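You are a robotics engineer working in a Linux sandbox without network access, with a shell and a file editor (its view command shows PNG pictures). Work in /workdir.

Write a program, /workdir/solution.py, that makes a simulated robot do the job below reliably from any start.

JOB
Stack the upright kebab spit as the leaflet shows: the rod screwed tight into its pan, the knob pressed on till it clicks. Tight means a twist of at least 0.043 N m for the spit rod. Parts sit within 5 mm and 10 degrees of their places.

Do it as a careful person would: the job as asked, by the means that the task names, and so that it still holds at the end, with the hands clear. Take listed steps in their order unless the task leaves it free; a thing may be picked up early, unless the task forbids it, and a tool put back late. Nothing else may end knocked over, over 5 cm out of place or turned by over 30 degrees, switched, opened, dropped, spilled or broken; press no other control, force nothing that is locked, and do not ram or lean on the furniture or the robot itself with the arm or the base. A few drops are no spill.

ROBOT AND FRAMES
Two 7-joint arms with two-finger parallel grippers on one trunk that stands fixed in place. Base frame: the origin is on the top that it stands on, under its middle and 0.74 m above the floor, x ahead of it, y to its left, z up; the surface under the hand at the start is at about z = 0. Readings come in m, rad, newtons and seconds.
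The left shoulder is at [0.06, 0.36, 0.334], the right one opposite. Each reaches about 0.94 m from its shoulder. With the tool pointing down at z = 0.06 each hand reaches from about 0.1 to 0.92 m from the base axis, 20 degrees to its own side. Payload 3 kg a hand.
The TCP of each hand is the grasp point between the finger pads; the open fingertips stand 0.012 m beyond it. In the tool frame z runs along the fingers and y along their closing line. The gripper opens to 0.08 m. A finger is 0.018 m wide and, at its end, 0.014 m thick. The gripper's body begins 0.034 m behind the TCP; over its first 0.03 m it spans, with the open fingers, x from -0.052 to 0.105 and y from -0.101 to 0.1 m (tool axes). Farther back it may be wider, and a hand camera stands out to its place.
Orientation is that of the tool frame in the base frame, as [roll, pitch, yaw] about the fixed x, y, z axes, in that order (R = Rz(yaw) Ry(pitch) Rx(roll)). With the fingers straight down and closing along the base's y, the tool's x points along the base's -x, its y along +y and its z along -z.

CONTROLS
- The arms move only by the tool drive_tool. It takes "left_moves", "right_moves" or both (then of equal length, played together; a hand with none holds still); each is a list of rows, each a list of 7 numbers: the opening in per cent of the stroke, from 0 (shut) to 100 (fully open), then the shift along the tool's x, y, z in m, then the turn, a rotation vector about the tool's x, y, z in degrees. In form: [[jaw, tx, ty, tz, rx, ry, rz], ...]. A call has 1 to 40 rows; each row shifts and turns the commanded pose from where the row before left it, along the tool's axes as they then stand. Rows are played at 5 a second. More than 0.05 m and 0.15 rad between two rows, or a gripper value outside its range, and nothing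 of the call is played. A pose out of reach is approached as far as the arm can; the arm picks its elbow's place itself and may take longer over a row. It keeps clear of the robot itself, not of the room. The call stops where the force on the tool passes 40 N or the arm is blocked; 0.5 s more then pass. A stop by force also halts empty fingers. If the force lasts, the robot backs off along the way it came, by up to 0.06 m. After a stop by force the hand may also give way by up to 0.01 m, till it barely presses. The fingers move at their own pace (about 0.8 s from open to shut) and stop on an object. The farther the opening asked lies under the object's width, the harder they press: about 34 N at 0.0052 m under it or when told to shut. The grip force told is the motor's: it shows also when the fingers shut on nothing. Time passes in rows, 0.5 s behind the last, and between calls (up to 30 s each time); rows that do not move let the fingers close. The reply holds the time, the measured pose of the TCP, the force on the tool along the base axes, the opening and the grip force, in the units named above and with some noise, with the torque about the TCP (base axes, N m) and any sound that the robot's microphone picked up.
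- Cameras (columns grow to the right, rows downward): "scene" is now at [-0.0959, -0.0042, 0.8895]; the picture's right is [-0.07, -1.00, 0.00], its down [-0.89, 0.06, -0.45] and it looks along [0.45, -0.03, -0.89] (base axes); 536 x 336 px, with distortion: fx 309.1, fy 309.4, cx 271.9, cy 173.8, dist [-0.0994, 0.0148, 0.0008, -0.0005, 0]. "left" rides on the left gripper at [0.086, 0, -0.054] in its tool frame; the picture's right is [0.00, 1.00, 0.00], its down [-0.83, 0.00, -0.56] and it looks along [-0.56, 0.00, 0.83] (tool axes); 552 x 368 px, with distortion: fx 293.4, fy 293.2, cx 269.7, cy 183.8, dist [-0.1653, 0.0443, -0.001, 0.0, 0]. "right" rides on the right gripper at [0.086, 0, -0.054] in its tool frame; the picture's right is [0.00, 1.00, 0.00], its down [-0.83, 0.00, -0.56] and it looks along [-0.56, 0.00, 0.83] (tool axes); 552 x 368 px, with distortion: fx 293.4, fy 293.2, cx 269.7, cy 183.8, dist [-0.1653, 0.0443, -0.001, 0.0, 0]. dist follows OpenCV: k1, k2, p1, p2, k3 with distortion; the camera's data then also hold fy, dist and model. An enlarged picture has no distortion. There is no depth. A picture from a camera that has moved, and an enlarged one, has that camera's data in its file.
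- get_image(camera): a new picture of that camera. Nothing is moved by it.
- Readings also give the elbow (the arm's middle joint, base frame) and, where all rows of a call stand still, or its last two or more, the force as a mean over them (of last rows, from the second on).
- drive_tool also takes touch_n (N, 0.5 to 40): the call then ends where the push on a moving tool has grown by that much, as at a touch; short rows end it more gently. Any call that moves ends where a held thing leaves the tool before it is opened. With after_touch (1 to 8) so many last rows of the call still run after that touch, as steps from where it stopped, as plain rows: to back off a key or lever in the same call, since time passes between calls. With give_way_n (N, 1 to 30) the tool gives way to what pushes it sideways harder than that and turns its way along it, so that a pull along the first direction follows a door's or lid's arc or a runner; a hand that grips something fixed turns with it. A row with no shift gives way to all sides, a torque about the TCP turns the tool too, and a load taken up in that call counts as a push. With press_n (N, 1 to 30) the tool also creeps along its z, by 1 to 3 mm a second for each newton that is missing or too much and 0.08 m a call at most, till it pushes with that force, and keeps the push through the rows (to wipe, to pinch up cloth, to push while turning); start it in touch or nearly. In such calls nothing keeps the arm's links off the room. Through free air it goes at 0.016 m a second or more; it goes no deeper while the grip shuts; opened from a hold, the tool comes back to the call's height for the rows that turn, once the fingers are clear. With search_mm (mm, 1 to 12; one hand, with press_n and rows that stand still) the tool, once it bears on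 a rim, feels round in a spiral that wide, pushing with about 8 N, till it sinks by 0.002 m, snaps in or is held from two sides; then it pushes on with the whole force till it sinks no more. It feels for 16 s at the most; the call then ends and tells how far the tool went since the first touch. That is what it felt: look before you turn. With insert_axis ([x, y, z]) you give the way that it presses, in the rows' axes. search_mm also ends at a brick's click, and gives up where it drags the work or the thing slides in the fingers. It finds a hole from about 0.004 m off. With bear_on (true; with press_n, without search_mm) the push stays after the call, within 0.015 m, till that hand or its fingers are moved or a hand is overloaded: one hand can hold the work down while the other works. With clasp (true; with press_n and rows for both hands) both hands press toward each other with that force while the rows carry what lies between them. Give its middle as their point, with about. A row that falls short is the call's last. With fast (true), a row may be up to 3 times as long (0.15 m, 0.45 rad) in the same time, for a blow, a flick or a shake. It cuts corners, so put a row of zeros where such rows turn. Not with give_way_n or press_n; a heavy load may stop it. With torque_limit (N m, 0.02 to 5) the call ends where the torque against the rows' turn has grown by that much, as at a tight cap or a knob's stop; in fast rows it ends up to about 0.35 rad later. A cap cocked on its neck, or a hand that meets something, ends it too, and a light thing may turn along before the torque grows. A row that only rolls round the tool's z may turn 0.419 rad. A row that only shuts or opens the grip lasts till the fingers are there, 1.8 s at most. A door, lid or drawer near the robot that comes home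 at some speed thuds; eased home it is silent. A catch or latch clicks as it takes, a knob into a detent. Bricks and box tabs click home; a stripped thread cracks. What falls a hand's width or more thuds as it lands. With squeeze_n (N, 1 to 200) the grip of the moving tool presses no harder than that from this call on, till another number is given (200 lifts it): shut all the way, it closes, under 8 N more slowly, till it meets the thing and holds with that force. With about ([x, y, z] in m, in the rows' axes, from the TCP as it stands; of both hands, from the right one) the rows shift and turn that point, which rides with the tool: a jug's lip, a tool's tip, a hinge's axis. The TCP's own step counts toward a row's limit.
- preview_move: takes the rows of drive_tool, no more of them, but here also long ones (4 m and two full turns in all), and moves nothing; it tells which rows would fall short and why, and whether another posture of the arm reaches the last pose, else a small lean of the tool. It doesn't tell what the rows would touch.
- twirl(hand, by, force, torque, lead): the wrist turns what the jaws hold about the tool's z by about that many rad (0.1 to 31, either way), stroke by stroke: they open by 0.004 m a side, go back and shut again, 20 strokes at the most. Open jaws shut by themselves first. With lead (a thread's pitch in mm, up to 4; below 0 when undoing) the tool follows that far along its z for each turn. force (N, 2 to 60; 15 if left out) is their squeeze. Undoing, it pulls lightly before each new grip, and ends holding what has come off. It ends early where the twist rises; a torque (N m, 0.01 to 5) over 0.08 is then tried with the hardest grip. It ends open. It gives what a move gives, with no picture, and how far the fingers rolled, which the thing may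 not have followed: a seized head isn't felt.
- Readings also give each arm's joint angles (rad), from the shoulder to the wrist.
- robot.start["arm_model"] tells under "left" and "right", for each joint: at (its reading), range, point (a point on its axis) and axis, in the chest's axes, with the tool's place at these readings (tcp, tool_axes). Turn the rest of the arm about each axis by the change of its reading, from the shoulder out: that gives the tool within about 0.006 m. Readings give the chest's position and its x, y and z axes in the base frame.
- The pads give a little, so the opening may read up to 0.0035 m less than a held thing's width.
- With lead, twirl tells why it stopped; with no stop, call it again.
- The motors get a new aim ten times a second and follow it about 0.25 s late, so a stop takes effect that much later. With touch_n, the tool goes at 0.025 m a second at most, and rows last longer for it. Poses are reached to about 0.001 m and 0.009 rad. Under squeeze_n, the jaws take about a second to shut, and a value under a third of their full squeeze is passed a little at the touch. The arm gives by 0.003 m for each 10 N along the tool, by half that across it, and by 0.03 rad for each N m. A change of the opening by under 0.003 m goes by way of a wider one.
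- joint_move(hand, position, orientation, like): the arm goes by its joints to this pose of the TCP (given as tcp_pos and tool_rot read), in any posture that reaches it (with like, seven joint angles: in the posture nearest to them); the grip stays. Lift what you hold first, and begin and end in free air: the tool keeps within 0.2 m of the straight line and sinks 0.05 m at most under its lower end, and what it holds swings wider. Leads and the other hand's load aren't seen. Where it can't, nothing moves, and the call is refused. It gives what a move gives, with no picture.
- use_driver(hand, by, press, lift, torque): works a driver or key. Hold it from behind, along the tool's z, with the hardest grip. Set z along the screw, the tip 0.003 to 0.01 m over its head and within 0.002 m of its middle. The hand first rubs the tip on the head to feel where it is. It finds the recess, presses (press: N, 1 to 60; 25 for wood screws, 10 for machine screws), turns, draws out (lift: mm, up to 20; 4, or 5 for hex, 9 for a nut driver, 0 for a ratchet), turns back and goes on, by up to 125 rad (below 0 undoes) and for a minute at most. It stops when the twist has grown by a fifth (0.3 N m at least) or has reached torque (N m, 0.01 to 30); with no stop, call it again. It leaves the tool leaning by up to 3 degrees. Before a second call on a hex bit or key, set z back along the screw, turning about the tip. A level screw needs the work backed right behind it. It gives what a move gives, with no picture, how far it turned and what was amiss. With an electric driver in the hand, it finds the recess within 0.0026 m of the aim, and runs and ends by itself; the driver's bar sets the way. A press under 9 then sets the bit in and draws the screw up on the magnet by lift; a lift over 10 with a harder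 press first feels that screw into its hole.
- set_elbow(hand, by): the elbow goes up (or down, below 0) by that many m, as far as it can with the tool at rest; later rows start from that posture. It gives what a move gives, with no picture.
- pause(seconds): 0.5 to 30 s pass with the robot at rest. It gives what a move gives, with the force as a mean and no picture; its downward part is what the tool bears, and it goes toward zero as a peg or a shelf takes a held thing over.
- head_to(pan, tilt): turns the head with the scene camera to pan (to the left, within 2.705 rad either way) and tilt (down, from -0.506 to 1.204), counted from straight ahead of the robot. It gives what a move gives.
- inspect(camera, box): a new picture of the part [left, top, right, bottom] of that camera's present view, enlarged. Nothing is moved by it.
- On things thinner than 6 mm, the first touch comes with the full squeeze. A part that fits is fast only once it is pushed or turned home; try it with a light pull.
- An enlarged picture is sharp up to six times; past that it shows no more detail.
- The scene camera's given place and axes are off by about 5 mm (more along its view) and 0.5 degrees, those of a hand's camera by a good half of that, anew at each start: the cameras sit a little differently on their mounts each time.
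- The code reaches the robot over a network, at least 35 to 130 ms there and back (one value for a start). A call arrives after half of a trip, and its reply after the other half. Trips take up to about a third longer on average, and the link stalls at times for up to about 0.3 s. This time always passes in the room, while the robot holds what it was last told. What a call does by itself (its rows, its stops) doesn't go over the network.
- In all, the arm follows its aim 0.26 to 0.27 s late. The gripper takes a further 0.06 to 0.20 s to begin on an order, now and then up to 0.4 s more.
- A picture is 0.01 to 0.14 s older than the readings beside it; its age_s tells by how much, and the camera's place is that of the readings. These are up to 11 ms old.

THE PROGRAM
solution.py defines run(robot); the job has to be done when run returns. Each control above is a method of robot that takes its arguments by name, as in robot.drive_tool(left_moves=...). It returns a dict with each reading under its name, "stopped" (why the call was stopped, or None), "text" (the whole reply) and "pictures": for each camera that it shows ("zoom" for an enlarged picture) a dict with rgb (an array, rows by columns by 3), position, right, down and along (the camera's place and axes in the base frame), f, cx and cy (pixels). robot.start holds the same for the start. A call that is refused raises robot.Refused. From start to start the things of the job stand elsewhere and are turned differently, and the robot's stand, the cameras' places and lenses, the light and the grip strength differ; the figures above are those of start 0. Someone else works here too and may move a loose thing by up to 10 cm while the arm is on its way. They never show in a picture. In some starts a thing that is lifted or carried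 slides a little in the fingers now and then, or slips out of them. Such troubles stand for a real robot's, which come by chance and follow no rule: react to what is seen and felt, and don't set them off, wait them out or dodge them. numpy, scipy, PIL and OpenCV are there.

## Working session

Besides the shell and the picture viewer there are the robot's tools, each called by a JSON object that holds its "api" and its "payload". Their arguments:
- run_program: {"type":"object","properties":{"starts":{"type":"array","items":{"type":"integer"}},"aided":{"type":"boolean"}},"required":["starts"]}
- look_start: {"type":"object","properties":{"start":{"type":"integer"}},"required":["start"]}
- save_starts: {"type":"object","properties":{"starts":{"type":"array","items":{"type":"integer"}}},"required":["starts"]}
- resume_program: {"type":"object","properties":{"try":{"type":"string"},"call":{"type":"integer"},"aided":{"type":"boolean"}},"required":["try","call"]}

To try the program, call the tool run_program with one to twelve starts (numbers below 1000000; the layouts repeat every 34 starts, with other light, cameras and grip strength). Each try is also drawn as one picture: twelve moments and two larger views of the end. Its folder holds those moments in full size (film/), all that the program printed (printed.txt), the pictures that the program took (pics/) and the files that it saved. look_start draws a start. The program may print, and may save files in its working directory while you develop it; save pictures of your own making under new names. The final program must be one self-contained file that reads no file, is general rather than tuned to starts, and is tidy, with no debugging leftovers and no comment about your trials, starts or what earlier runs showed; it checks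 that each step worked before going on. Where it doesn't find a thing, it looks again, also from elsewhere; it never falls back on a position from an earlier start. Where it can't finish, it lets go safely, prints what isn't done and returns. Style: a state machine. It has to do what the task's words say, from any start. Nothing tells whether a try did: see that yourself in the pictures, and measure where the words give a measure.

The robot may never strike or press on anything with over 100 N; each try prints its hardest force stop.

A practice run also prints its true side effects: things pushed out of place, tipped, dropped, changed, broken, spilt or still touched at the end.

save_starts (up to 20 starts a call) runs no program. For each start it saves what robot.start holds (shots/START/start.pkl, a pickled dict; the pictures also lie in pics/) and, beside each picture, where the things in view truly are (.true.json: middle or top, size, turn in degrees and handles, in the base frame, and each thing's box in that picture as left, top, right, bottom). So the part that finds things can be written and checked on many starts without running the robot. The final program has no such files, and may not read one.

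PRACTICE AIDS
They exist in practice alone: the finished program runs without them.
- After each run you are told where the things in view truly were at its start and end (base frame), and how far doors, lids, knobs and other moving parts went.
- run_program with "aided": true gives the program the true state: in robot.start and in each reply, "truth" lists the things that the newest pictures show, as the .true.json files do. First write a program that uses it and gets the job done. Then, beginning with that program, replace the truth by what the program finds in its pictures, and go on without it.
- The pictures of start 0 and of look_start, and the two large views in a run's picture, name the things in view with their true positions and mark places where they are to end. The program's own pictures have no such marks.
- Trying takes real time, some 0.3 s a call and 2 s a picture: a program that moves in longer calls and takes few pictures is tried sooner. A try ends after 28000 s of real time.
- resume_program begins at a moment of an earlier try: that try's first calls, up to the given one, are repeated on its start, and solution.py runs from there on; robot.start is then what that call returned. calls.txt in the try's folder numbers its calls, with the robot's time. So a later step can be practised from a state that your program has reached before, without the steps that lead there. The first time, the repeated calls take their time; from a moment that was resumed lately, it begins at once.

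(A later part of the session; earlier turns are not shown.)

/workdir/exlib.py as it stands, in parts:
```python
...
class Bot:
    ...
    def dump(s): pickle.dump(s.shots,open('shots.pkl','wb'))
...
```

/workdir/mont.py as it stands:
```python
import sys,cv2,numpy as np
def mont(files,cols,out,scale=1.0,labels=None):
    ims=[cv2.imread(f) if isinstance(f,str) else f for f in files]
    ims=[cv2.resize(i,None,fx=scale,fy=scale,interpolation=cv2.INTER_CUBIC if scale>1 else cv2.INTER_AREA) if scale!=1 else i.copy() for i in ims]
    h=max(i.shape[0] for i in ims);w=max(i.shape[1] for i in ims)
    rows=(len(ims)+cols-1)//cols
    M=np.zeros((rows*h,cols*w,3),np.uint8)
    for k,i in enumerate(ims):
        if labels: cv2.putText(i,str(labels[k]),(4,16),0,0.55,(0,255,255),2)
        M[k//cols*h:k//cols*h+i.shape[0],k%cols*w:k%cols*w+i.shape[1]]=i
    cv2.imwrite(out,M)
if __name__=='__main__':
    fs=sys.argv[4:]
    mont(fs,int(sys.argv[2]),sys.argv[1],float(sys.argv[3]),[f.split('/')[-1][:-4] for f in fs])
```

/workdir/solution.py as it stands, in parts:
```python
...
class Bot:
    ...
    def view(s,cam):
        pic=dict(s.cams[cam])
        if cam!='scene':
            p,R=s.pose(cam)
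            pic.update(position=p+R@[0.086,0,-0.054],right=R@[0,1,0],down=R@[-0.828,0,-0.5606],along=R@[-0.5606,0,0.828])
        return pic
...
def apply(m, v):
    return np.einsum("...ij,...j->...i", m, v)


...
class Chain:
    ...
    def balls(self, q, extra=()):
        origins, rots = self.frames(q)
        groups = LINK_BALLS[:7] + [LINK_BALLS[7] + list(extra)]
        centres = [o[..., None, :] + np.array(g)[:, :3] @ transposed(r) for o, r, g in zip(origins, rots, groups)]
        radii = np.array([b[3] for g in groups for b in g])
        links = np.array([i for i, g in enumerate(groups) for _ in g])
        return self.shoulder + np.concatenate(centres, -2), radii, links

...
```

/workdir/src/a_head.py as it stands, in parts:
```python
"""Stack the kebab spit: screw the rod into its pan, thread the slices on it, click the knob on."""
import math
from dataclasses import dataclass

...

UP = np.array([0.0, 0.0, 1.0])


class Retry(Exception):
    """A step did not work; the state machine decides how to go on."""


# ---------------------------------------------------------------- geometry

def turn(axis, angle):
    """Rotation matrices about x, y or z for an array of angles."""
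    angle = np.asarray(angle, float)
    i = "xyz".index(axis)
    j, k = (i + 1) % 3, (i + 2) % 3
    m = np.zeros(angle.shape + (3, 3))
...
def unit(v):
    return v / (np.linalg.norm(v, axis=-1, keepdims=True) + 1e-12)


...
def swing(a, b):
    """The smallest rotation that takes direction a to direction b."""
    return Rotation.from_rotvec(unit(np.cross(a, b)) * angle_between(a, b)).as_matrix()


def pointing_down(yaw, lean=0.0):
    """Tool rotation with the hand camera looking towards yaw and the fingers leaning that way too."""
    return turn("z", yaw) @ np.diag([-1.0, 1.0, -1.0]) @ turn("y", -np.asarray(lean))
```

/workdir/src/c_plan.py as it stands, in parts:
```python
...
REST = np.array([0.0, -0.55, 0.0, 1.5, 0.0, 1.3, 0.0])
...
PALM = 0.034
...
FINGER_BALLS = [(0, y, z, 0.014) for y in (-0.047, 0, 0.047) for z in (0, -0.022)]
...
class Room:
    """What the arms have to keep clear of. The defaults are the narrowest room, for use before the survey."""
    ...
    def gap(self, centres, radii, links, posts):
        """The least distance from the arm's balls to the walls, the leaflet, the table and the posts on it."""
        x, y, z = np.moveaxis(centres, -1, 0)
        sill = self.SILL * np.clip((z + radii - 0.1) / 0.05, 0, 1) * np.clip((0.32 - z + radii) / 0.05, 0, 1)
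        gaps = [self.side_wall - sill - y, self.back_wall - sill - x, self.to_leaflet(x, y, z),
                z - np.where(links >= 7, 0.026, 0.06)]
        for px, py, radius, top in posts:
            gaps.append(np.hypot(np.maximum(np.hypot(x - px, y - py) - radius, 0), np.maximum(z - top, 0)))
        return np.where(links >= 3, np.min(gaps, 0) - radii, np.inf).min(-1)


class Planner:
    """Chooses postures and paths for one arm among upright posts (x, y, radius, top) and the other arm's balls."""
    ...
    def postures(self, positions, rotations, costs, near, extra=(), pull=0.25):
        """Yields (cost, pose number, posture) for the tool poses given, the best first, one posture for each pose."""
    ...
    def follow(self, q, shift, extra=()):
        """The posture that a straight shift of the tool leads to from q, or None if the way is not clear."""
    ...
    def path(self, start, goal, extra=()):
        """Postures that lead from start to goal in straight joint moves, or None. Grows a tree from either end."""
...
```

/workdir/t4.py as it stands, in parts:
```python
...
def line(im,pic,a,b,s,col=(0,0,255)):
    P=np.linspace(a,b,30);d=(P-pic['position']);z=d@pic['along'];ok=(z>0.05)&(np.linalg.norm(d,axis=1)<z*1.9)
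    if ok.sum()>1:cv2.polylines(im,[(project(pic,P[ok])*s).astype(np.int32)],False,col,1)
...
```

```bash
cd /workdir && cat > src/b_view.py <<'E'


# ---------------------------------------------------------------- pictures

class View:
    """A picture and the camera that took it; for a hand camera also the tool's pose and the mount's error."""

    def __init__(self, picture, tool=None, mount_error=np.zeros(6)):
        self.picture, self.tool = picture, tool
        self.image = picture["rgb"].astype(np.float32)
        self.size = np.array(self.image.shape[1::-1])
        self.focus = np.array([picture["f"], picture.get("fy", picture["f"])])
        self.centre = np.array([picture["cx"], picture["cy"]])
        self.dist = picture.get("dist")
        self.mount(mount_error)

    def mount(self, error):
        """Places the camera, with its mount shifted and turned by the error in the tool's axes."""
        frame = np.eye(3) if self.tool is None else self.tool[1]
        self.position = self.picture["position"] + frame @ error[:3]
        self.axes = Rotation.from_rotvec(frame @ error[3:]).apply([self.picture[k] for k in ("right", "down", "along")])

    def project(self, points):
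        local = (points - self.position) @ self.axes.T
        flat = local[..., :2] / np.maximum(local[..., 2:], 1e-3)
        if self.dist is not None:
            k1, k2, p1, p2, k3 = self.dist
            x, y = np.moveaxis(flat, -1, 0)
            r = np.minimum(x * x + y * y, 2.0)
            gain = 1 + r * (k1 + r * (k2 + r * k3))
            flat = np.stack([x * gain + 2 * p1 * x * y + p2 * (r + 2 * x * x),
                             y * gain + 2 * p2 * x * y + p1 * (r + 2 * y * y)], -1)
        return flat * self.focus + self.centre

    def inside(self, pixels):
        return ((pixels >= 0) & (pixels <= self.size - 1)).all(-1)

    def metres_per_pixel(self, point):
        return float((point - self.position) @ self.axes[2]) / self.focus[0]

    def sample(self, pixels, image=None):
        """The colours at a two-dimensional array of pixels."""
        image = self.image if image is None else image
        return cv2.remap(image, pixels.astype(np.float32), None, cv2.INTER_LINEAR, borderMode=cv2.BORDER_REPLICATE)
E
cat > src/e_arm.py <<'E'


# ---------------------------------------------------------------- the robot

class Link:
    """Calls the robot and keeps its latest readings."""

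    def __init__(self, robot):
        self.robot, self.readings = robot, dict(robot.start)

    def call(self, control, **arguments):
        try:
            reply = getattr(self.robot, control)(**arguments)
        except self.robot.Refused as refusal:
            raise Retry(f"{control} was refused: {refusal}") from None
        self.readings.update(reply)
        return reply


class Arm:
    """One arm with its gripper and its camera."""

    def __init__(self, link, name):
        self.link, self.name = link, name
        self.chain = Chain(link.readings["arm_model"][name], link.readings["chest position"])
        self.lens = View(link.readings["pictures"][name], self.pose)
        self.mount_error = np.zeros(6)
        self.jaw = 100.0

    def read(self, what):
        return np.array(self.link.readings[f"{self.name}_{what}"], float)

    @property
    def pose(self):
        return self.read("tcp_pos"), Rotation.from_euler("xyz", self.read("tool_rot")).as_matrix()

    @property
    def posture(self):
        return self.read("joint angles")

    def drive(self, steps, **options):
        rows = [[self.jaw, *map(float, step)] for step in steps]
        return self.link.call("drive_tool", **{f"{self.name}_moves": rows}, **options)

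    def move(self, position, rotation=None, step=0.015, **options):
        """Moves the tool along a straight line. Tells whether something stopped it."""
        start, frame = self.pose
        spin = Rotation.from_matrix(frame.T @ (frame if rotation is None else rotation)).as_rotvec()
        count = min(38, 1 + int(max(np.linalg.norm(position - start) / step, np.linalg.norm(spin) / 0.08)))
        frames = frame @ Rotation.from_rotvec(np.outer(np.arange(count) / count, spin)).as_matrix()
        steps = [[*(f.T @ (position - start) / count), *np.degrees(spin / count)] for f in frames]
        return self.drive(steps + [np.zeros(6)] * 2, **options)["stopped"]

    def shift(self, offset, **options):
        return self.move(self.pose[0] + offset, **options)

    def go(self, q):
        position, rotation = self.chain.pose(q)
        return self.link.call("joint_move", hand=self.name, position=position.tolist(), like=q.tolist(),
                              orientation=Rotation.from_matrix(rotation).as_euler("xyz").tolist())["stopped"]

    def open(self, width=STROKE):
        self.jaw = 100 * min(width / STROKE, 1.0)
        self.drive([np.zeros(6)])

    def shut(self, force):
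        self.jaw = 0.0
        self.drive([np.zeros(6)], squeeze_n=force)
        return float(self.read("width"))

    def force(self):
        self.link.call("pause", seconds=0.8)
        return self.read("force")

    def look(self, point=None, radius=None):
        """A picture from the hand camera: enlarged round a point, or else the whole view."""
        if point is None:
            picture = self.link.call("get_image", camera=self.name)["pictures"][self.name]
            return View(picture, self.pose, self.mount_error)
        (position, rotation), (first_position, first_rotation) = self.pose, self.lens.tool
        point = first_position + first_rotation @ rotation.T @ (point - position)
        half = self.lens.size * min(radius / abs(self.lens.metres_per_pixel(point)) / self.lens.size[1], 0.5)
        middle = np.clip(self.lens.project(point), half, self.lens.size - half)
        box = [int(v) for v in (*(middle - half), *(middle + half))]
        picture = self.link.call("inspect", camera=self.name, box=box)["pictures"]["zoom"]
        return View(picture, self.pose, self.mount_error)
E
cat > ex8.py <<'E'


def run(robot):
    np.set_printoptions(precision=4,suppress=True,linewidth=170)
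    link=Link(robot);A={h:Arm(link,h) for h in ('left','right')}
    T={t['name']:np.array(t['centre']) for t in robot.start['truth']}
    print(T.keys())
    rod=T['spit rod'];pan=T['spit drip pan'];lf=T['leaflet']
    room=Room(0.53,0.73,lf[0]-0.0965,(lf[1]-.21,lf[1]+.21))
    def planner(h,posts=()):
        o=A['left' if h=='right' else 'right']
        return Planner(A[h].chain,room,list(posts),o.chain.balls(o.posture,FINGER_BALLS)[:2])
    def travel(h,q):
        for leg in planner(h).path(A[h].posture,q,FINGER_BALLS):
            st=A[h].go(leg);p,R=A[h].chain.pose(leg)
            print('leg',h,st,'t',link.readings['clock'],'err',A[h].pose[0]-p,'rot',Rotation.from_matrix(R.T@A[h].pose[1]).as_rotvec(),'dq',np.abs(A[h].posture-leg).max())
    def goto(h,p,yaws,lean=0):
        R=pointing_down(np.array(yaws,float),np.full(len(yaws),lean))
        c,k,q=next(planner(h).postures(np.tile(p,(len(R),1)),R,np.zeros(len(R)),A[h].posture))
        travel(h,q);return R[k]
    def mv(h,p,R=None,**k):
        q0=A[h].posture;t0=link.readings['clock'];st=A[h].move(np.array(p),R,**k)
        print('move',k,'dt %.1f'%(link.readings['clock']-t0),'err',A[h].pose[0]-p,'rot',Rotation.from_matrix(R.T@A[h].pose[1]).as_rotvec() if R is not None else '', 'dq',(A[h].posture-q0).round(2),'F',A[h].read('force'),st and st[:60])
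    def tr():
        r=link.call('get_image',camera='scene');print([(t['name'],t['centre'],t['tilt']) for t in r['truth'] if 'rod' in t['name'] or 'pan' in t['name']])
    travel('right',REST);travel('left',REST)
    h='left';a=A[h]
    R=goto(h,[*rod[:2],0.19],np.arange(0,6.28,0.3))
    p=np.array([*rod[:2],0.19])
    for d in ([0,0,0],[0,0,0],[.001,0,0],[0,.001,0],[0,0,-.001],[.003,0,0],[0,0,0]):
        mv(h,p+d,R)
    for i in range(4):
        a.drive([np.zeros(6)]*2);print('zero',a.pose[0]-p)
    a.open(0.03)
    mv(h,[*rod[:2],0.118],R,touch_n=3)
    print(a.shut(200),link.readings['text'][-300:])
    mv(h,[*rod[:2],0.19],R)
    R=goto(h,[*pan[:2],0.17],np.arange(0,6.28,0.3))
    mv(h,[*pan[:2],0.14],R)
    mv(h,[*pan[:2],0.12],R,touch_n=3,step=0.002)
    print('force',a.force(),a.pose[0]);tr()
    a.open(0.012);tr()
    a.open(0.03);link.call('pause',seconds=3);tr()
    mv(h,[*pan[:2],0.22],R)
    link.call('pause',seconds=10);tr()
    a.look(np.array([*pan[:2],0.08]),0.07)
    a.look(np.array([*pan[:2],0.02]),0.02)
E
cat > build.sh <<'E'
#!/bin/bash
# usage: build.sh [extra files...]
cd /workdir && cat src/[a-f]_*.py "$@" > solution.py && python3 -m py_compile solution.py && wc -l solution.py
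E
chmod +x build.sh; ./build.sh ex8.py
```

```text
467 solution.py
```

{"api": "run_program", "payload": {"starts": [0], "aided": true}}

```text
start 0: the program ran to its end; ended at 59 s after 36 calls; force stops 0; side effects: none; picture: runs/013_start0/film.png
truly, at the start (base frame, m): spit drip pan middle [0.264, -0.046, 0.01], turned 101.0 degrees; onion slice middle [0.494, -0.321, 0.007], turned -35.0 degrees; kefta patty middle [0.222, 0.302, 0.009], turned 115.0 degrees; tomato slice middle [0.236, -0.327, 0.014], turned -103.0 degrees; kefta patty middle [0.456, 0.171, 0.017], turned -129.0 degrees; zucchini slice middle [0.365, -0.398, 0.007], turned 1.0 degrees; kefta patty middle [0.428, 0.024, 0.009], turned 38.0 degrees; lemon slice middle [0.367, -0.321, 0.014], turned -180.0 degrees; spit rod middle [0.411, 0.33, 0.075], turned -111.0 degrees; spit knob middle [0.423, -0.142, 0.015], turned -31.0 degrees; leaflet middle [0.619, -0.04, 0.133], turned -90.0 degrees; rod holder middle [0.411, 0.33, 0.02], turned -111.0 degrees; meat board middle [0.35, 0.169, 0.004], turned -102.0 degrees
truly, at the end (base frame, m): spit drip pan middle [0.264, -0.046, 0.01], turned 101.0 degrees; onion slice middle [0.494, -0.321, 0.007], turned -35.0 degrees; kefta patty middle [0.222, 0.302, 0.009], turned 115.0 degrees; tomato slice middle [0.236, -0.327, 0.014], turned -103.0 degrees; kefta patty middle [0.456, 0.171, 0.017], turned -129.0 degrees; zucchini slice middle [0.365, -0.398, 0.007], turned 1.0 degrees; lemon slice middle [0.367, -0.321, 0.014], turned -180.0 degrees; spit rod middle [0.264, -0.046, 0.084], turned -177.0 degrees; spit knob middle [0.423, -0.142, 0.015], turned -31.0 degrees; meat board middle [0.35, 0.169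, 0.004], turned -102.0 degrees; vegetable board middle [0.32, -0.282, 0.004], turned -85.0 degrees; leaflet middle [0.619, -0.04, 0.133], turned -90.0 degrees; second left window handle middle [0.779, -0.465, 0.637], turned to 0.0 degrees (shut 0.0, open 90.0); second left window sash middle [0.853, -0.211, 0.775], turned to 0.0 degrees (shut 0.0, open 80.0); rod holder middle [0.411, 0.33, 0.02], turned -111.0 degrees
truly, parts that move: second left window sash turns from 0 (shut) to 80 (open) degrees: 0 at the start, 0 to 0 on the way, 0 at the end; window sash turns from 0 (shut) to 80 (open) degrees: 0 at the start, 0 to 0 on the way, 0 at the end; second left window handle turns from 0 (shut) to 90 (open) degrees: 0 at the start, 0 to 0 on the way, 0 at the end
one
move {} dt 1.2 err [0.0001 0.0007 0.0011] rot [ 0.0036 -0.003   0.0016] dq [-0.   -0.01 -0.    0.   -0.    0.   -0.  ] F [ 0.1 -0.5  0.1] None
move {} dt 1.3 err [ 0.0001 -0.0003 -0.0001] rot [-0.0066  0.003   0.0016] dq [-0.    0.01  0.01 -0.01 -0.01  0.    0.02] F [-0.2 -0.3 -0.2] None
move {} dt 1.2 err [ 0.     -0.0005 -0.001 ] rot [ 0.0036 -0.004   0.0036] dq [ 0.    0.01 -0.01 -0.    0.01 -0.01 -0.01] F [ 0.2 -0.5 -0.4] None
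move {} dt 1.2 err [ 0.0001 -0.0003  0.    ] rot [-0.0066  0.003  -0.0076] dq [-0.01 -0.01  0.01  0.   -0.01  0.02  0.02] F [-1.1 -0.9 -0.3] None
zero [ 0.0001 -0.0004  0.    ]
zero [ 0.0001 -0.0004  0.    ]
zero [ 0.0001 -0.0004  0.    ]
zero [ 0.0001 -0.0004  0.    ]
move {'touch_n': 3} dt 3.9 err [-0.0004 -0.0002  0.0003] rot [ 0.0036 -0.002   0.0016] dq [-0.    0.25 -0.    0.03 -0.   -0.28 -0.01] F [-0.7 -0.5  0.5] None
0.0072 int angles: [-0.007, -0.55, 0.003, 1.497, 0.005, 1.304, 0.0]
right_elbow: [-0.0369, -0.3606, 0.6485]
left joints allow a turn about the tool's z of: [3.84, -2.094]
chest position: [-0.0003, 0.0001, 0.334]
chest axes: [[1.0, 0.0, 0.0], [0.0, 1.0, 0.0], [0.0, 0.0, 1.0]]
head pan, tilt: [-0.066, 1.107]
move {} dt 2.0 err [-0.0008  0.0007  0.0005] rot [ 0.0036 -0.002   0.0016] dq [ 0.01 -0.25 -0.01 -0.02  0.01  0.27 -0.01] F [ 0.6 -0.7 -0.6] None
leg left None t 34.6 err [ 0.0002 -0.0001  0.0002] rot [-0.0016  0.002  -0.0056] dq 0.05182024056724524
move {} dt 1.6 err [-0.0002 -0.0007 -0.0007] rot [0.0046 0.     0.0034] dq [ 0.14  0.2  -0.19 -0.01 -0.35 -0.05  0.24] F [-0.4 -1.2  0. ] None
move {'touch_n': 3, 'step': 0.002} dt 2.1 err [-0.0005  0.0007  0.0073] rot [-0.0016 -0.004   0.0054] dq [ 0.06  0.03 -0.08  0.   -0.08 -0.03  0.06] F [ 0.6 -0.3 -3.5] stopped in row 8 (left hand): the force on the tool changed 
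force [-0.7  0.2 -1. ] [ 0.2635 -0.0454  0.1282]
[('spit drip pan', [0.264, -0.046, 0.01], 0), ('spit rod', [0.264, -0.046, 0.085], 0), ('rod holder', [0.411, 0.33, 0.02], 0)]
[('spit drip pan', [0.264, -0.046, 0.01], 0), ('spit rod', [0.264, -0.046, 0.084], 0), ('rod holder', [0.411, 0.33, 0.02], 0)]
[('spit drip pan', [0.264, -0.046, 0.01], 0), ('spit rod', [0.264, -0.046, 0.084], 0), ('rod holder', [0.411, 0.33, 0.02], 0)]
move {} dt 2.5 err [ 0.0016  0.0001 -0.0008] rot [-0.0036  0.002   0.0034] dq [-0.05 -0.52  0.12 -0.04  0.82  0.25 -0.6 ] F [-0.4 -0.1 -1.4] None
[('spit drip pan', [0.264, -0.046, 0.01], 0), ('spit rod', [0.264, -0.046, 0.084], 0), ('rod holder', [0.411, 0.33, 0.02], 0)]
```

```bash
cd /workdir && head -16 runs/013_start0/printed.txt | cut -c1-220; python3 mont.py tmp/a.png 2 1 $(ls runs/013_start0/pics/*zoom.png)
```

```text
dict_keys(['spit drip pan', 'onion slice', 'kefta patty', 'tomato slice', 'zucchini slice', 'lemon slice', 'spit rod', 'spit knob', 'leaflet', 'rod holder', 'meat board'])
leg right None t 1.7 err [-0.0002 -0.0003 -0.0001] rot [-0.0005  0.0004 -0.0024] dq 0.12186380776191398
leg right None t 3.3 err [-0.0013 -0.0005  0.0005] rot [ 0.0028 -0.0024  0.001 ] dq 0.009
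leg left None t 4.9 err [-0.0005 -0.0001  0.0011] rot [-0.0011  0.0053 -0.0017] dq 0.008499999999999952
leg left None t 6.6 err [-0.0007  0.0007 -0.0001] rot [-0.0028  0.0016 -0.0035] dq 0.009
leg left None t 8.7 err [-0.0001 -0.0006 -0.0005] rot [-0.0029 -0.0052 -0.0014] dq 0.008025033851926655
leg left None t 10.5 err [-0.0001 -0.0002 -0.0002] rot [ 0.0036 -0.005   0.0016] dq 0.0189604945159301
move {} dt 1.2 err [ 0.0002 -0.0003  0.    ] rot [-0.0066  0.003   0.0016] dq [-0.01  0.    0.01 -0.01 -0.01  0.01  0.01] F [-0.2  0.2  1. ] None
move {} dt 1.2 err [0.     0.0007 0.    ] rot [ 0.0016  0.005  -0.0066] dq [ 0.    0.   -0.01  0.    0.01  0.   -0.01] F [-0.1  0.3  0.1] None
move {} dt 1.2 err [ 0.0001 -0.0004 -0.0002] rot [ 0.0036 -0.003   0.0016] dq [ 0.   -0.    0.    0.    0.   -0.01 -0.  ] F [ 0.1 -0.2  0.2] None
move {} dt 1.2 err [0.0001 0.0007 0.0011] rot [ 0.0036 -0.003   0.0016] dq [-0.   -0.01 -0.    0.   -0.    0.   -0.  ] F [ 0.1 -0.5  0.1] None
move {} dt 1.3 err [ 0.0001 -0.0003 -0.0001] rot [-0.0066  0.003   0.0016] dq [-0.    0.01  0.01 -0.01 -0.01  0.    0.02] F [-0.2 -0.3 -0.2] None
move {} dt 1.2 err [ 0.     -0.0005 -0.001 ] rot [ 0.0036 -0.004   0.0036] dq [ 0.    0.01 -0.01 -0.    0.01 -0.01 -0.01] F [ 0.2 -0.5 -0.4] None
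move {} dt 1.2 err [ 0.0001 -0.0003  0.    ] rot [-0.0066  0.003  -0.0076] dq [-0.01 -0.01  0.01  0.   -0.01  0.02  0.02] F [-1.1 -0.9 -0.3] None
zero [ 0.0001 -0.0004  0.    ]
zero [ 0.0001 -0.0004  0.    ]
```

View /workdir/tmp/a.png

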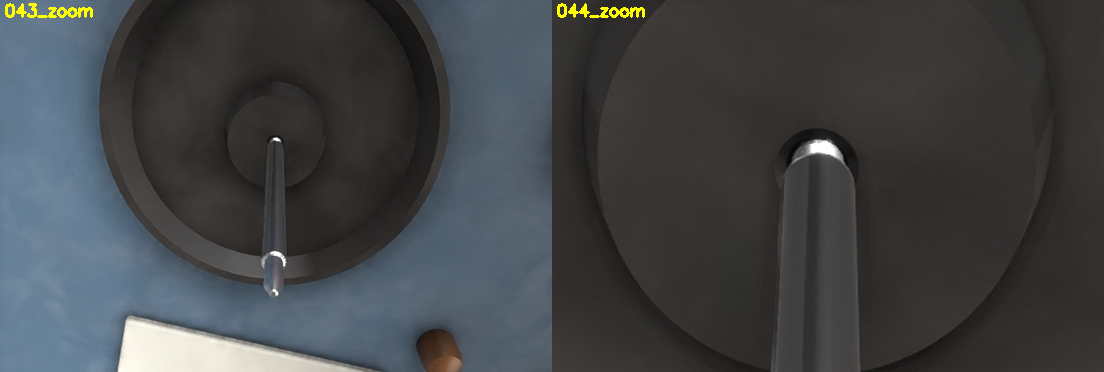

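```bash
cd /workdir
python3 - <<'E'
s=open('/workdir/src/a_head.py').read()
s=s.replace('''UP = np.array([0.0, 0.0, 1.0])
''','''UP = np.array([0.0, 0.0, 1.0])

# The leaflet's steps after the pan, and each thing's radius and height.
STEPS = ("rod", "onion", "patty", "tomato", "patty", "zucchini", "patty", "lemon", "knob")
SHAPES = {"onion": (0.028, 0.014), "patty": (0.028, 0.018), "tomato": (0.027, 0.012), "zucchini": (0.024, 0.013),
          "lemon": (0.025, 0.012), "knob": (0.013, 0.03), "rod": (0.004, 0.138), "pan": (0.0875, 0.02),
          "holder": (0.043, 0.04)}
SLICES = ("onion", "patty", "tomato", "zucchini", "lemon")
BOARD_TOP = 0.008
HUB_TOP = 0.02
ROD_FOOT_IN_HOLDER, ROD_FOOT_LOOSE, ROD_FOOT_TIGHT = 0.006, 0.015, 0.009
SPIT_TOP = ROD_FOOT_TIGHT + SHAPES["rod"][1]
KNOB_FOOT_HOME = 0.13
''')
s+='''

@dataclass
class Part:
    """A round thing: its middle and the direction from its foot to its top."""
    kind: str
    centre: np.ndarray
    axis: np.ndarray

    @classmethod
    def standing(cls, kind, place, foot=0.0):
        return cls(kind, np.array([place[0], place[1], foot + SHAPES[kind][1] / 2]), UP)

    @property
    def radius(self):
        return SHAPES[self.kind][0]

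    @property
    def height(self):
        return SHAPES[self.kind][1]

    def at(self, height):
        """The point on the axis that far above the foot."""
        return self.centre + self.axis * (height - self.height / 2)

    def into(self, position, rotation):
        return Part(self.kind, rotation.T @ (self.centre - position), rotation.T @ self.axis)

    def out_of(self, position, rotation):
        return Part(self.kind, position + rotation @ self.centre, rotation @ self.axis)

    def post(self):
        """An upright cylinder (x, y, radius, top) round the thing."""
        level = math.hypot(*self.axis[:2])
        return (*self.centre[:2], self.radius + level * self.height / 2,
                self.centre[2] + abs(self.axis[2]) * self.height / 2 + level * self.radius)

    def balls(self):
        count = math.ceil(self.height / max(self.radius, 0.012))
        return [(*self.at(self.height * (i + 0.5) / count), self.radius + 0.003) for i in range(count)]
'''
open('/workdir/src/a_head.py','w').write(s)
s=open('/workdir/src/c_plan.py').read()
s=s.replace("np.where(links >= 7, 0.026, 0.06)","np.where(links >= 7, 0.014, 0.06)")
open('/workdir/src/c_plan.py','w').write(s)
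E
cat > src/f_job.py <<'E'


# ---------------------------------------------------------------- the job

PAD = 0.005
PINCH = dict.fromkeys(SLICES, 0.009) | {"knob": 0.014, "rod": 0.107}
SQUEEZE = dict.fromkeys(SLICES, 15) | {"knob": 200, "rod": 200}
HOVER = 0.07
YAWS = np.radians(np.arange(0, 360, 10))
TIGHT_TORQUE = 0.08
TROUBLES_PER_STEP = 8


def grid(*ranges):
    return [a.ravel() for a in np.meshgrid(*ranges)]


class Job:
    """The state machine. Each state is a method that returns the next one."""

    def __init__(self, robot):
        self.link = Link(robot)
        self.arms = [Arm(self.link, "left"), Arm(self.link, "right")]
        self.arm = self.arms[0]
        self.room = Room(side_wall=max(0.52, self.arm.pose[0][1] + 0.1))
        self.things, self.pan, self.table = [], None, None
        self.calibrated = set()
        self.step = self.troubles = 0
        self.part = self.held = None
        self.views = []
        self.rod_in_pan = False

    def run(self):
        state = self.survey
        while state:
            try:
                state = state()
            except Retry as trouble:
                print(f"{self.kind}: {trouble}")
                self.troubles += 1
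                state = self.recover if self.troubles <= TROUBLES_PER_STEP else self.give_up

    @property
    def kind(self):
        return STEPS[min(self.step, len(STEPS) - 1)]

    @property
    def stack_top(self):
        return HUB_TOP + sum(SHAPES[kind][1] for kind in STEPS[:self.step] if kind in SLICES)

    # ---- moving about

    def planner(self, arm, spit=True, other_posture=None):
        other = self.arms[arm is self.arms[0]]
        posts = [thing.post() for thing in self.things]
        if self.pan is not None:
            posts.append(self.pan.post())
            if self.rod_in_pan and spit:
                posts += [(*self.pan.centre[:2], 0.03, self.stack_top), (*self.pan.centre[:2], 0.008, SPIT_TOP + 0.01)]
        posture = other.posture if other_posture is None else other_posture
        return Planner(arm.chain, self.room, posts, other.chain.balls(posture, FINGER_BALLS)[:2])

    def travel(self, arm, goal):
        if np.abs(arm.posture - goal).max() < 0.03:
            return
        load = self.held.balls() if self.held and arm is self.arm else []
        legs = self.planner(arm).path(arm.posture, goal, FINGER_BALLS + load)
        if legs is None:
            raise Retry(f"no clear path for the {arm.name} arm")
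        for leg in legs:
            stopped = arm.go(leg)
            if stopped:
                raise Retry(stopped)

    def take_over(self, arm):
        """Makes this arm the working one and sends the other one to rest."""
        self.travel(self.arms[arm is self.arms[0]], REST)
        self.arm = arm

    def park(self):
        self.take_over(self.arm)
        self.travel(self.arm, REST)

    def view_posture(self, arm, point, earlier=(), distance=0.18):
        """(cost, posture) for looking at a point from another side than the earlier views, or None."""
        yaws, leans = grid(YAWS, np.radians([0, -15, -30, 15]))
        rotations = pointing_down(yaws, leans)
        place, gaze = arm.camera()
        positions = point - rotations @ (place + distance * gaze)
        costs = 2 * np.abs(leans)
        for view in earlier:
            costs += 12 * np.maximum(0.75 - np.linalg.norm(rotations @ gaze - unit(point - view.position), axis=1), 0)
        planner = self.planner(arm, other_posture=REST)
        for cost, _, q in planner.postures(positions, rotations, costs, arm.posture, FINGER_BALLS):
            return cost, q
        return None

    def look_at(self, point, radius, earlier=(), distance=0.18):
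        choice = self.view_posture(self.arm, point, earlier, distance)
        if choice is None:
            raise Retry("no posture to look from")
        self.travel(self.arm, choice[1])
        return self.arm.look(point, radius)

    # ---- planning grasps and deliveries

    def delivery(self, arm, held, low, high):
        """(cost, posture) with the held thing upright over the pan, its foot at high and free to sink to low."""
        rotations = turn("z", YAWS) @ swing(held.axis, UP)
        positions = np.append(self.pan.centre[:2], low) - rotations @ held.at(0)
        planner = self.planner(arm, spit=False, other_posture=REST)
        choices = planner.postures(positions, rotations, np.zeros(len(YAWS)), arm.posture, pull=0.1)
        for cost, _, q in itertools.islice(choices, 8):
            above = planner.follow(q, UP * (high - low))
            if above is not None:
                return cost, above
        return None

    def delivery_heights(self, held):
        """How low the held thing's foot goes over the pan, and where it hovers before."""
        if held.kind == "rod":
            return ROD_FOOT_LOOSE, HUB_TOP + 0.035
        if held.kind == "knob":
            return KNOB_FOOT_HOME, SPIT_TOP + 0.04
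        room_under_palm = (PALM + held.at(0)[2]) / max(-held.axis[2], 0.3)
        return max(self.stack_top + 0.002, SPIT_TOP + 0.004 - room_under_palm), SPIT_TOP + 0.04

    def plan_grasp(self, arm, part, views=(), leans=(0, -12, 12, -24, 24, -36, 36)):
        """(cost, position, rotation, posture above it) of the best grasp that this arm can also deliver, or None."""
        yaws, leans = grid(YAWS, np.radians(leans))
        rotations = swing(UP, part.axis) @ pointing_down(yaws, leans)
        positions = part.at(PINCH[part.kind]) - PAD * rotations[..., 2]
        costs = 5 * np.abs(leans)
        planner = self.planner(arm, spit=part.kind != "rod", other_posture=REST)
        deliveries = {}
        for cost, k, q in itertools.islice(planner.postures(positions, rotations, costs, arm.posture, pull=0.1), 40):
            if leans[k] not in deliveries:
                held = part.into(positions[k], rotations[k])
                deliveries[leans[k]] = self.delivery(arm, held, *self.delivery_heights(held))
            above = planner.follow(q, UP * HOVER) if deliveries[leans[k]] else None
            if above is not None:
                return cost + deliveries[leans[k]][0], positions[k], rotations[k], above
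        return None

    def best_arm(self, part, **options):
        plans = [(self.plan_grasp(arm, part, **options), arm) for arm in self.arms]
        plans = [(plan[0] + 0.5 * (arm is not self.arm), arm) for plan, arm in plans if plan]
        return min(plans, key=lambda p: p[0])[1] if plans else None

    # ---- states

    def survey(self):
        self.park()
        self.link.call("head_to", pan=0.0, tilt=1.15)
        whole = View(self.link.call("get_image", camera="scene")["pictures"]["scene"])
        tiles = [View(self.link.call("inspect", camera="scene", box=box)["pictures"]["zoom"]) for box in tile_boxes(whole)]
        self.room, self.pan, self.things = read_survey(whole, tiles)
        return self.calibrate

    def calibrate(self):
        for arm in self.arms:
            if arm.name in self.calibrated:
                continue
            self.take_over(arm)
            views = []
            for distance in (0.24, 0.2, 0.24, 0.2):
                views.append(self.look_at(self.pan.at(HUB_TOP), 0.1, views, distance))
                self.pan = fit_pan(views[-1:], self.pan)
                arm.look(self.pan.at(HUB_TOP), 0.03)
            self.calibrated.add(arm.name)
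        return self.choose

    def choose(self):
        for part in self.things:
            if part.kind == self.kind:
                self.things.remove(part)
                arm = self.best_arm(part)
                if arm:
                    self.part = part
                    self.take_over(arm)
                    return self.examine
        raise Retry("none found within reach")

    def examine(self):
        self.things.append(self.part)
        self.views = []
        for _ in range(2):
            distance, radius = (0.22, 0.07) if self.kind == "rod" else (0.18, 0.06)
            self.views.append(self.look_at(self.part.centre, radius, self.views, distance))
            self.part = fit_part(self.views, self.part)
        self.things.pop()
        return self.grasp

    def take_hold(self, plan):
        _, position, rotation, above = plan
        self.arm.open(2 * self.part.radius + 0.022)
        self.things.append(self.part)
        self.travel(self.arm, above)
        self.things.pop()
        self.views.append(self.arm.look(self.part.centre, 0.07 if self.kind == "rod" else 0.045))
        part = fit_part(self.views, self.part)
        position, self.part = position + part.centre - self.part.centre, part
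        self.arm.move(position, rotation, step=0.005, touch_n=3)
        if self.arm.pose[0][2] - position[2] > 0.001:
            self.arm.shift(UP * 0.002)
        width = self.arm.shut(SQUEEZE[self.kind])
        if abs(width - 2 * self.part.radius + 0.001) > 0.004:
            raise Retry(f"the fingers closed to {width:.4f} m")
        self.held = self.part.into(*self.arm.pose)

    def grasp(self):
        plan = self.plan_grasp(self.arm, self.part, self.views)
        if plan is None:
            raise Retry("no grasp")
        self.take_hold(plan)
        stopped = self.arm.shift(UP * HOVER)
        if stopped:
            raise Retry(stopped)
        return self.carry

    def carry(self):
        low, high = self.delivery_heights(self.held)
        plan = self.delivery(self.arm, self.held, low, high)
        if plan is None:
            raise Retry("no way to bring it over the pan")
        self.travel(self.arm, plan[1])
        view = self.arm.look()
        self.pan = fit_pan([view], self.pan)
        held = self.held.out_of(*self.arm.pose)
        view = self.arm.look(held.centre, 0.05 if self.kind == "rod" else 0.035)
        self.held = fit_held(view, held).into(*self.arm.pose)
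        return {"rod": self.seat_rod, "knob": self.press_knob}.get(self.kind, self.thread_slice)

    def lower_to(self, height, **options):
        """Brings the held thing upright onto the pan's axis with its foot at that height."""
        rotation = self.arm.pose[1]
        rotation = swing(rotation @ self.held.axis, UP) @ rotation
        return self.arm.move(np.append(self.pan.centre[:2], height) - rotation @ self.held.at(0), rotation, **options)

    def let_go(self, width, rise):
        self.arm.open(width)
        self.held = None
        self.arm.shift(UP * rise)

    def seat_rod(self):
        self.lower_to(HUB_TOP + 0.004, touch_n=3)
        self.arm.look(self.pan.at(HUB_TOP), 0.025)
        self.lower_to(ROD_FOOT_LOOSE - 0.004, step=0.002, touch_n=3)
        self.arm.look(self.pan.at(HUB_TOP), 0.025)
        self.let_go(0.03, HOVER)
        self.rod_in_pan = True
        return self.screw_rod

    def screw_rod(self):
        self.part = Part.standing("rod", self.pan.centre, ROD_FOOT_LOOSE)
        arm = self.best_arm(self.part, leans=(0,))
        self.take_over(arm)
        self.views = []
        self.take_hold(self.plan_grasp(arm, self.part, leans=(0,)))
        self.held = None
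        for _ in range(8):
            reply = self.link.call("twirl", hand=arm.name, by=12, force=15, torque=0.07, lead=1.0)
            position, rotation = arm.pose
            arm.open(0.016)
            arm.move(np.append(self.pan.centre[:2], position[2]), swing(rotation[:, 2], -UP) @ rotation)
            if reply["stopped"]:
                break
        arm.shut(200)
        arm.drive([[0, 0, 0, 0, 0, 4]] * 6, torque_limit=TIGHT_TORQUE)
        self.let_go(0.03, 0.09)
        return self.verify

    def thread_slice(self):
        low, high = self.delivery_heights(self.held)
        self.lower_to(SPIT_TOP + 0.008)
        self.lower_to(low, step=0.005, touch_n=3)
        self.arm.look()
        self.let_go(2 * self.held.radius + 0.016, 0.095)
        return self.verify

    def press_knob(self):
        self.lower_to(SPIT_TOP + 0.008)
        self.lower_to(KNOB_FOOT_HOME - 0.004, step=0.003, touch_n=6)
        self.arm.look()
        self.let_go(0.05, HOVER)
        return self.verify

    def verify(self):
        self.arm.look(self.pan.at(0.09), 0.07)
        self.step, self.troubles = self.step + 1, 0
        return self.choose if self.step < len(STEPS) else self.finish

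    def recover(self):
        self.arm.open()
        self.held = None
        self.arm.shift(UP * 0.05, touch_n=5)
        return self.survey

    def finish(self):
        self.park()
        print("The spit is stacked.")

    def give_up(self):
        print("Not done:", ", ".join(STEPS[self.step:]))


def run(robot):
    Job(robot).run()
E
python3 - <<'E'
s=open('/workdir/src/a_head.py').read()
s=s.replace("import math\n","import itertools\nimport math\n");open('/workdir/src/a_head.py','w').write(s)
s=open('/workdir/src/e_arm.py').read()
s=s.replace('''    def drive(self''','''    def camera(self):
        """The camera's place and line of sight in the tool's axes."""
        position, rotation = self.lens.tool
        return rotation.T @ (self.lens.position - position), rotation.T @ self.lens.axes[2]

    def drive(self''');open('/workdir/src/e_arm.py','w').write(s)
E
cat > src/d_see.py <<'E'


def tile_boxes(view):
    """Boxes of a third of the picture's width that together cover the working area."""
    corners = view.project(np.array([[x, y, 0.0] for x in (0.0, 0.3, 0.68) for y in (-0.5, 0.0, 0.58)]))
    low, high = np.maximum(corners.min(0), 0), np.minimum(corners.max(0), view.size)
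    size = view.size // 3
    starts = [np.linspace(a, b - s, math.ceil((b - a - 6) / (s - 6))).astype(int) for a, b, s in zip(low, high, size)]
    return [[int(u), int(v), int(u + size[0]), int(v + size[1])] for u in starts[0] for v in starts[1]]
E
cat > dev_log.py <<'E'


# ---- development harness (not part of the final program)
import pickle, sys, time
np.set_printoptions(precision=4, suppress=True, linewidth=190)
LOG = []; JOB = [None]; TRUTH = [[]]; STATE = ['']
NAMES = {'spit drip pan': 'pan', 'onion slice': 'onion', 'kefta patty': 'patty', 'tomato slice': 'tomato', 'zucchini slice': 'zucchini',
         'lemon slice': 'lemon', 'spit rod': 'rod', 'spit knob': 'knob', 'rod holder': 'holder'}
_call = Link.call
def _logged(self, control, **arguments):
    reply = _call(self, control, **arguments)
    job = JOB[0]
    if 'truth' in reply: TRUTH[0] = reply['truth']
    if reply.get('pictures'):
        cam = arguments['camera']; pic = list(reply['pictures'].values())[0]
        arm = {a.name: a for a in job.arms}.get(cam)
        LOG.append(dict(state=STATE[0], kind=job.kind, step=job.step, cam=cam, control=control, pic={k: v for k, v in pic.items() if k != 'rgb'},
                        tool=arm and arm.pose, width=arm and float(arm.read('width')), truth=reply.get('truth'), mount=arm and arm.mount_error,
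                        part=job.part and (job.part.centre, job.part.axis), held=job.held and (job.held.centre, job.held.axis), pan=job.pan and job.pan.centre))
    extra = [l for l in reply['text'].split('\n') if not l.startswith(('left_', 'right_', 'chest', 'head pan', 'clock', 'truth', 'stops so far', 'hardest press', 'stopped')) and 'joints allow' not in l and l.strip()]
    if not reply.get('pictures') and (reply.get('stopped') or extra):
        a = job.arm
        print(f"    [{STATE[0]}] {control} t={reply['clock']} p={a.pose[0]} F={a.read('force')} w={a.read('width')}", (reply.get('stopped') or '')[:110], [e[:140] for e in extra])
    return reply
Link.call = _logged
def _wrap(name):
    f = getattr(Job, name)
    def g(self, *a, **k):
        STATE[0] = name; t0 = time.process_time()
        try: return f(self, *a, **k)
        finally:
            if name not in ('choose', 'examine') or time.process_time() - t0 > 8: print(f"{self.link.readings['clock']:.0f}s {name} {self.kind} {self.arm.name} pics={len(LOG)} cpu={time.process_time() - t0:.1f}")
    setattr(Job, name, g)
for _n in 'survey search calibrate choose examine grasp carry seat_rod screw_rod thread_slice press_knob verify recover put_down finish give_up'.split():
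    if hasattr(Job, _n): _wrap(_n)
def run(robot):
    JOB[0] = Job(robot); TRUTH[0] = robot.start.get('truth', [])
    try: JOB[0].run()
    finally: pickle.dump(LOG, open('log.pkl', 'wb'))
E
cat > dev_stub.py <<'E'


KNOWN = {}
_logged0 = Link.call
def _remember(self, control, **arguments):
    reply = _logged0(self, control, **arguments)
    if control == 'head_to': KNOWN.clear()
    for t in reply.get('truth', []): KNOWN[(t['name'], tuple(t['centre']))] = t
    return reply
Link.call = _remember
def _part(t): return Part(NAMES[t['name']], np.array(t['centre']), UP)
def read_survey(whole, tiles):
    T = list(KNOWN.values()); lf = [t for t in T if t['name'] == 'leaflet'][0]['centre']
    parts = [_part(t) for t in T if t['name'] in NAMES]
    pan = [p for p in parts if p.kind == 'pan'][0]
    print([(NAMES[t['name']], t['centre'], t['tilt']) for t in T if t['name'] in NAMES])
    return Room(max(0.53, lf[1] + 0.55), 0.73, lf[0] - 0.0965, (lf[1] - .21, lf[1] + .21)), pan, [p for p in parts if p is not pan and np.linalg.norm(p.centre[:2] - pan.centre[:2]) > 0.015]
def fit_part(views, guess):
    c = [t for t in TRUTH[0] if NAMES.get(t['name']) == guess.kind]
    if not c: raise Retry('not seen')
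    t = min(c, key=lambda t: np.linalg.norm(t['centre'] - guess.centre)); d = t['centre'] - guess.centre
    if np.linalg.norm(d) > 0.003 or t['tilt'] > 2: print('   FIT', guess.kind, t['centre'], 'tilt', t['tilt'], 'off', d)
    if np.linalg.norm(d) > 0.03: raise Retry('moved')
    return _part(t)
fit_pan = fit_part
def fit_held(view, guess):
    p = fit_part([view], guess); return Part(p.kind, p.centre, guess.axis)
E
./build.sh dev_log.py dev_stub.py
```

```text
861 solution.py
```

{"api": "run_program", "payload": {"starts": [0], "aided": true}}

```text
start 0: the program crashed; ended at 9 s after 12 calls; force stops 0; side effects: none; picture: runs/014_start0/film.png
truly, at the start (base frame, m): spit drip pan middle [0.264, -0.046, 0.01], turned 101.0 degrees; onion slice middle [0.494, -0.321, 0.007], turned -35.0 degrees; kefta patty middle [0.222, 0.302, 0.009], turned 115.0 degrees; tomato slice middle [0.236, -0.327, 0.014], turned -103.0 degrees; kefta patty middle [0.456, 0.171, 0.017], turned -129.0 degrees; zucchini slice middle [0.365, -0.398, 0.007], turned 1.0 degrees; kefta patty middle [0.428, 0.024, 0.009], turned 38.0 degrees; lemon slice middle [0.367, -0.321, 0.014], turned -180.0 degrees; spit rod middle [0.411, 0.33, 0.075], turned -111.0 degrees; spit knob middle [0.423, -0.142, 0.015], turned -31.0 degrees; leaflet middle [0.619, -0.04, 0.133], turned -90.0 degrees; rod holder middle [0.411, 0.33, 0.02], turned -111.0 degrees; meat board middle [0.35, 0.169, 0.004], turned -102.0 degrees
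truly, at the end (base frame, m): spit drip pan middle [0.264, -0.046, 0.01], turned 101.0 degrees; onion slice middle [0.494, -0.321, 0.007], turned -35.0 degrees; kefta patty middle [0.222, 0.302, 0.009], turned 115.0 degrees; tomato slice middle [0.236, -0.327, 0.014], turned -103.0 degrees; kefta patty middle [0.456, 0.171, 0.017], turned -129.0 degrees; zucchini slice middle [0.365, -0.398, 0.007], turned 1.0 degrees; kefta patty middle [0.428, 0.024, 0.009], turned 38.0 degrees; lemon slice middle [0.367, -0.321, 0.014], turned -180.0 degrees; spit rod middle [0.411, 0.33, 0.075], turned -111.0 degrees; spit knob middle [0.423, -0.142, 0.015], turned -31.0 degrees; window sash middle [0.217, 0.653, 0.775], turned to 0.0 degrees (shut 0.0, open 80.0); second left window handle middle [0.779, -0.465, 0.637], turned to 0.0 degrees (shut 0.0, open 90.0); second left window sash middle [0.853, -0.211, 0.775], turned to 0.0 degrees (shut 0.0, open 80.0)
truly, parts that move: second left window sash turns from 0 (shut) to 80 (open) degrees: 0 at the start, 0 to 0 on the way, 0 at the end; window sash turns from 0 (shut) to 80 (open) degrees: 0 at the start, 0 to 0 on the way, 0 at the end; second left window handle turns from 0 (shut) to 90 (open) degrees: 0 at the start, 0 to 0 on the way, 0 at the end
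9s survey rod left pics=7 cpu=0.2
Traceback (most recent call last):
  File "solution.py", line 833, in run
    try: JOB[0].run()
         ~~~~~~~~~~^^
  File "solution.py", line 524, in run
    state = state()
  File "solution.py", line 825, in g
    try: return f(self, *a, **k)
                ~^^^^^^^^^^^^^^^
  File "solution.py", line 644, in survey
    self.room, self.pan, self.things = read_survey(whole, tiles)
                                       ~~~~~~~~~~~^^^^^^^^^^^^^^
  File "solution.py", line 847, in read_survey
    T = list(KNOWN.values()); lf = [t for t in T if t['name'] == 'leaflet'][0]['centre']
                                   ~~~~~~~~~~~~~~~~~~~~~~~~~~~~~~~~~~~~~~~~^^^
IndexError: list index out of range
```

```bash
cd /workdir && python3 mont.py tmp/a.png 4 0.85 $(ls runs/014_start0/pics/*.png)
```

```text
(no output)
```

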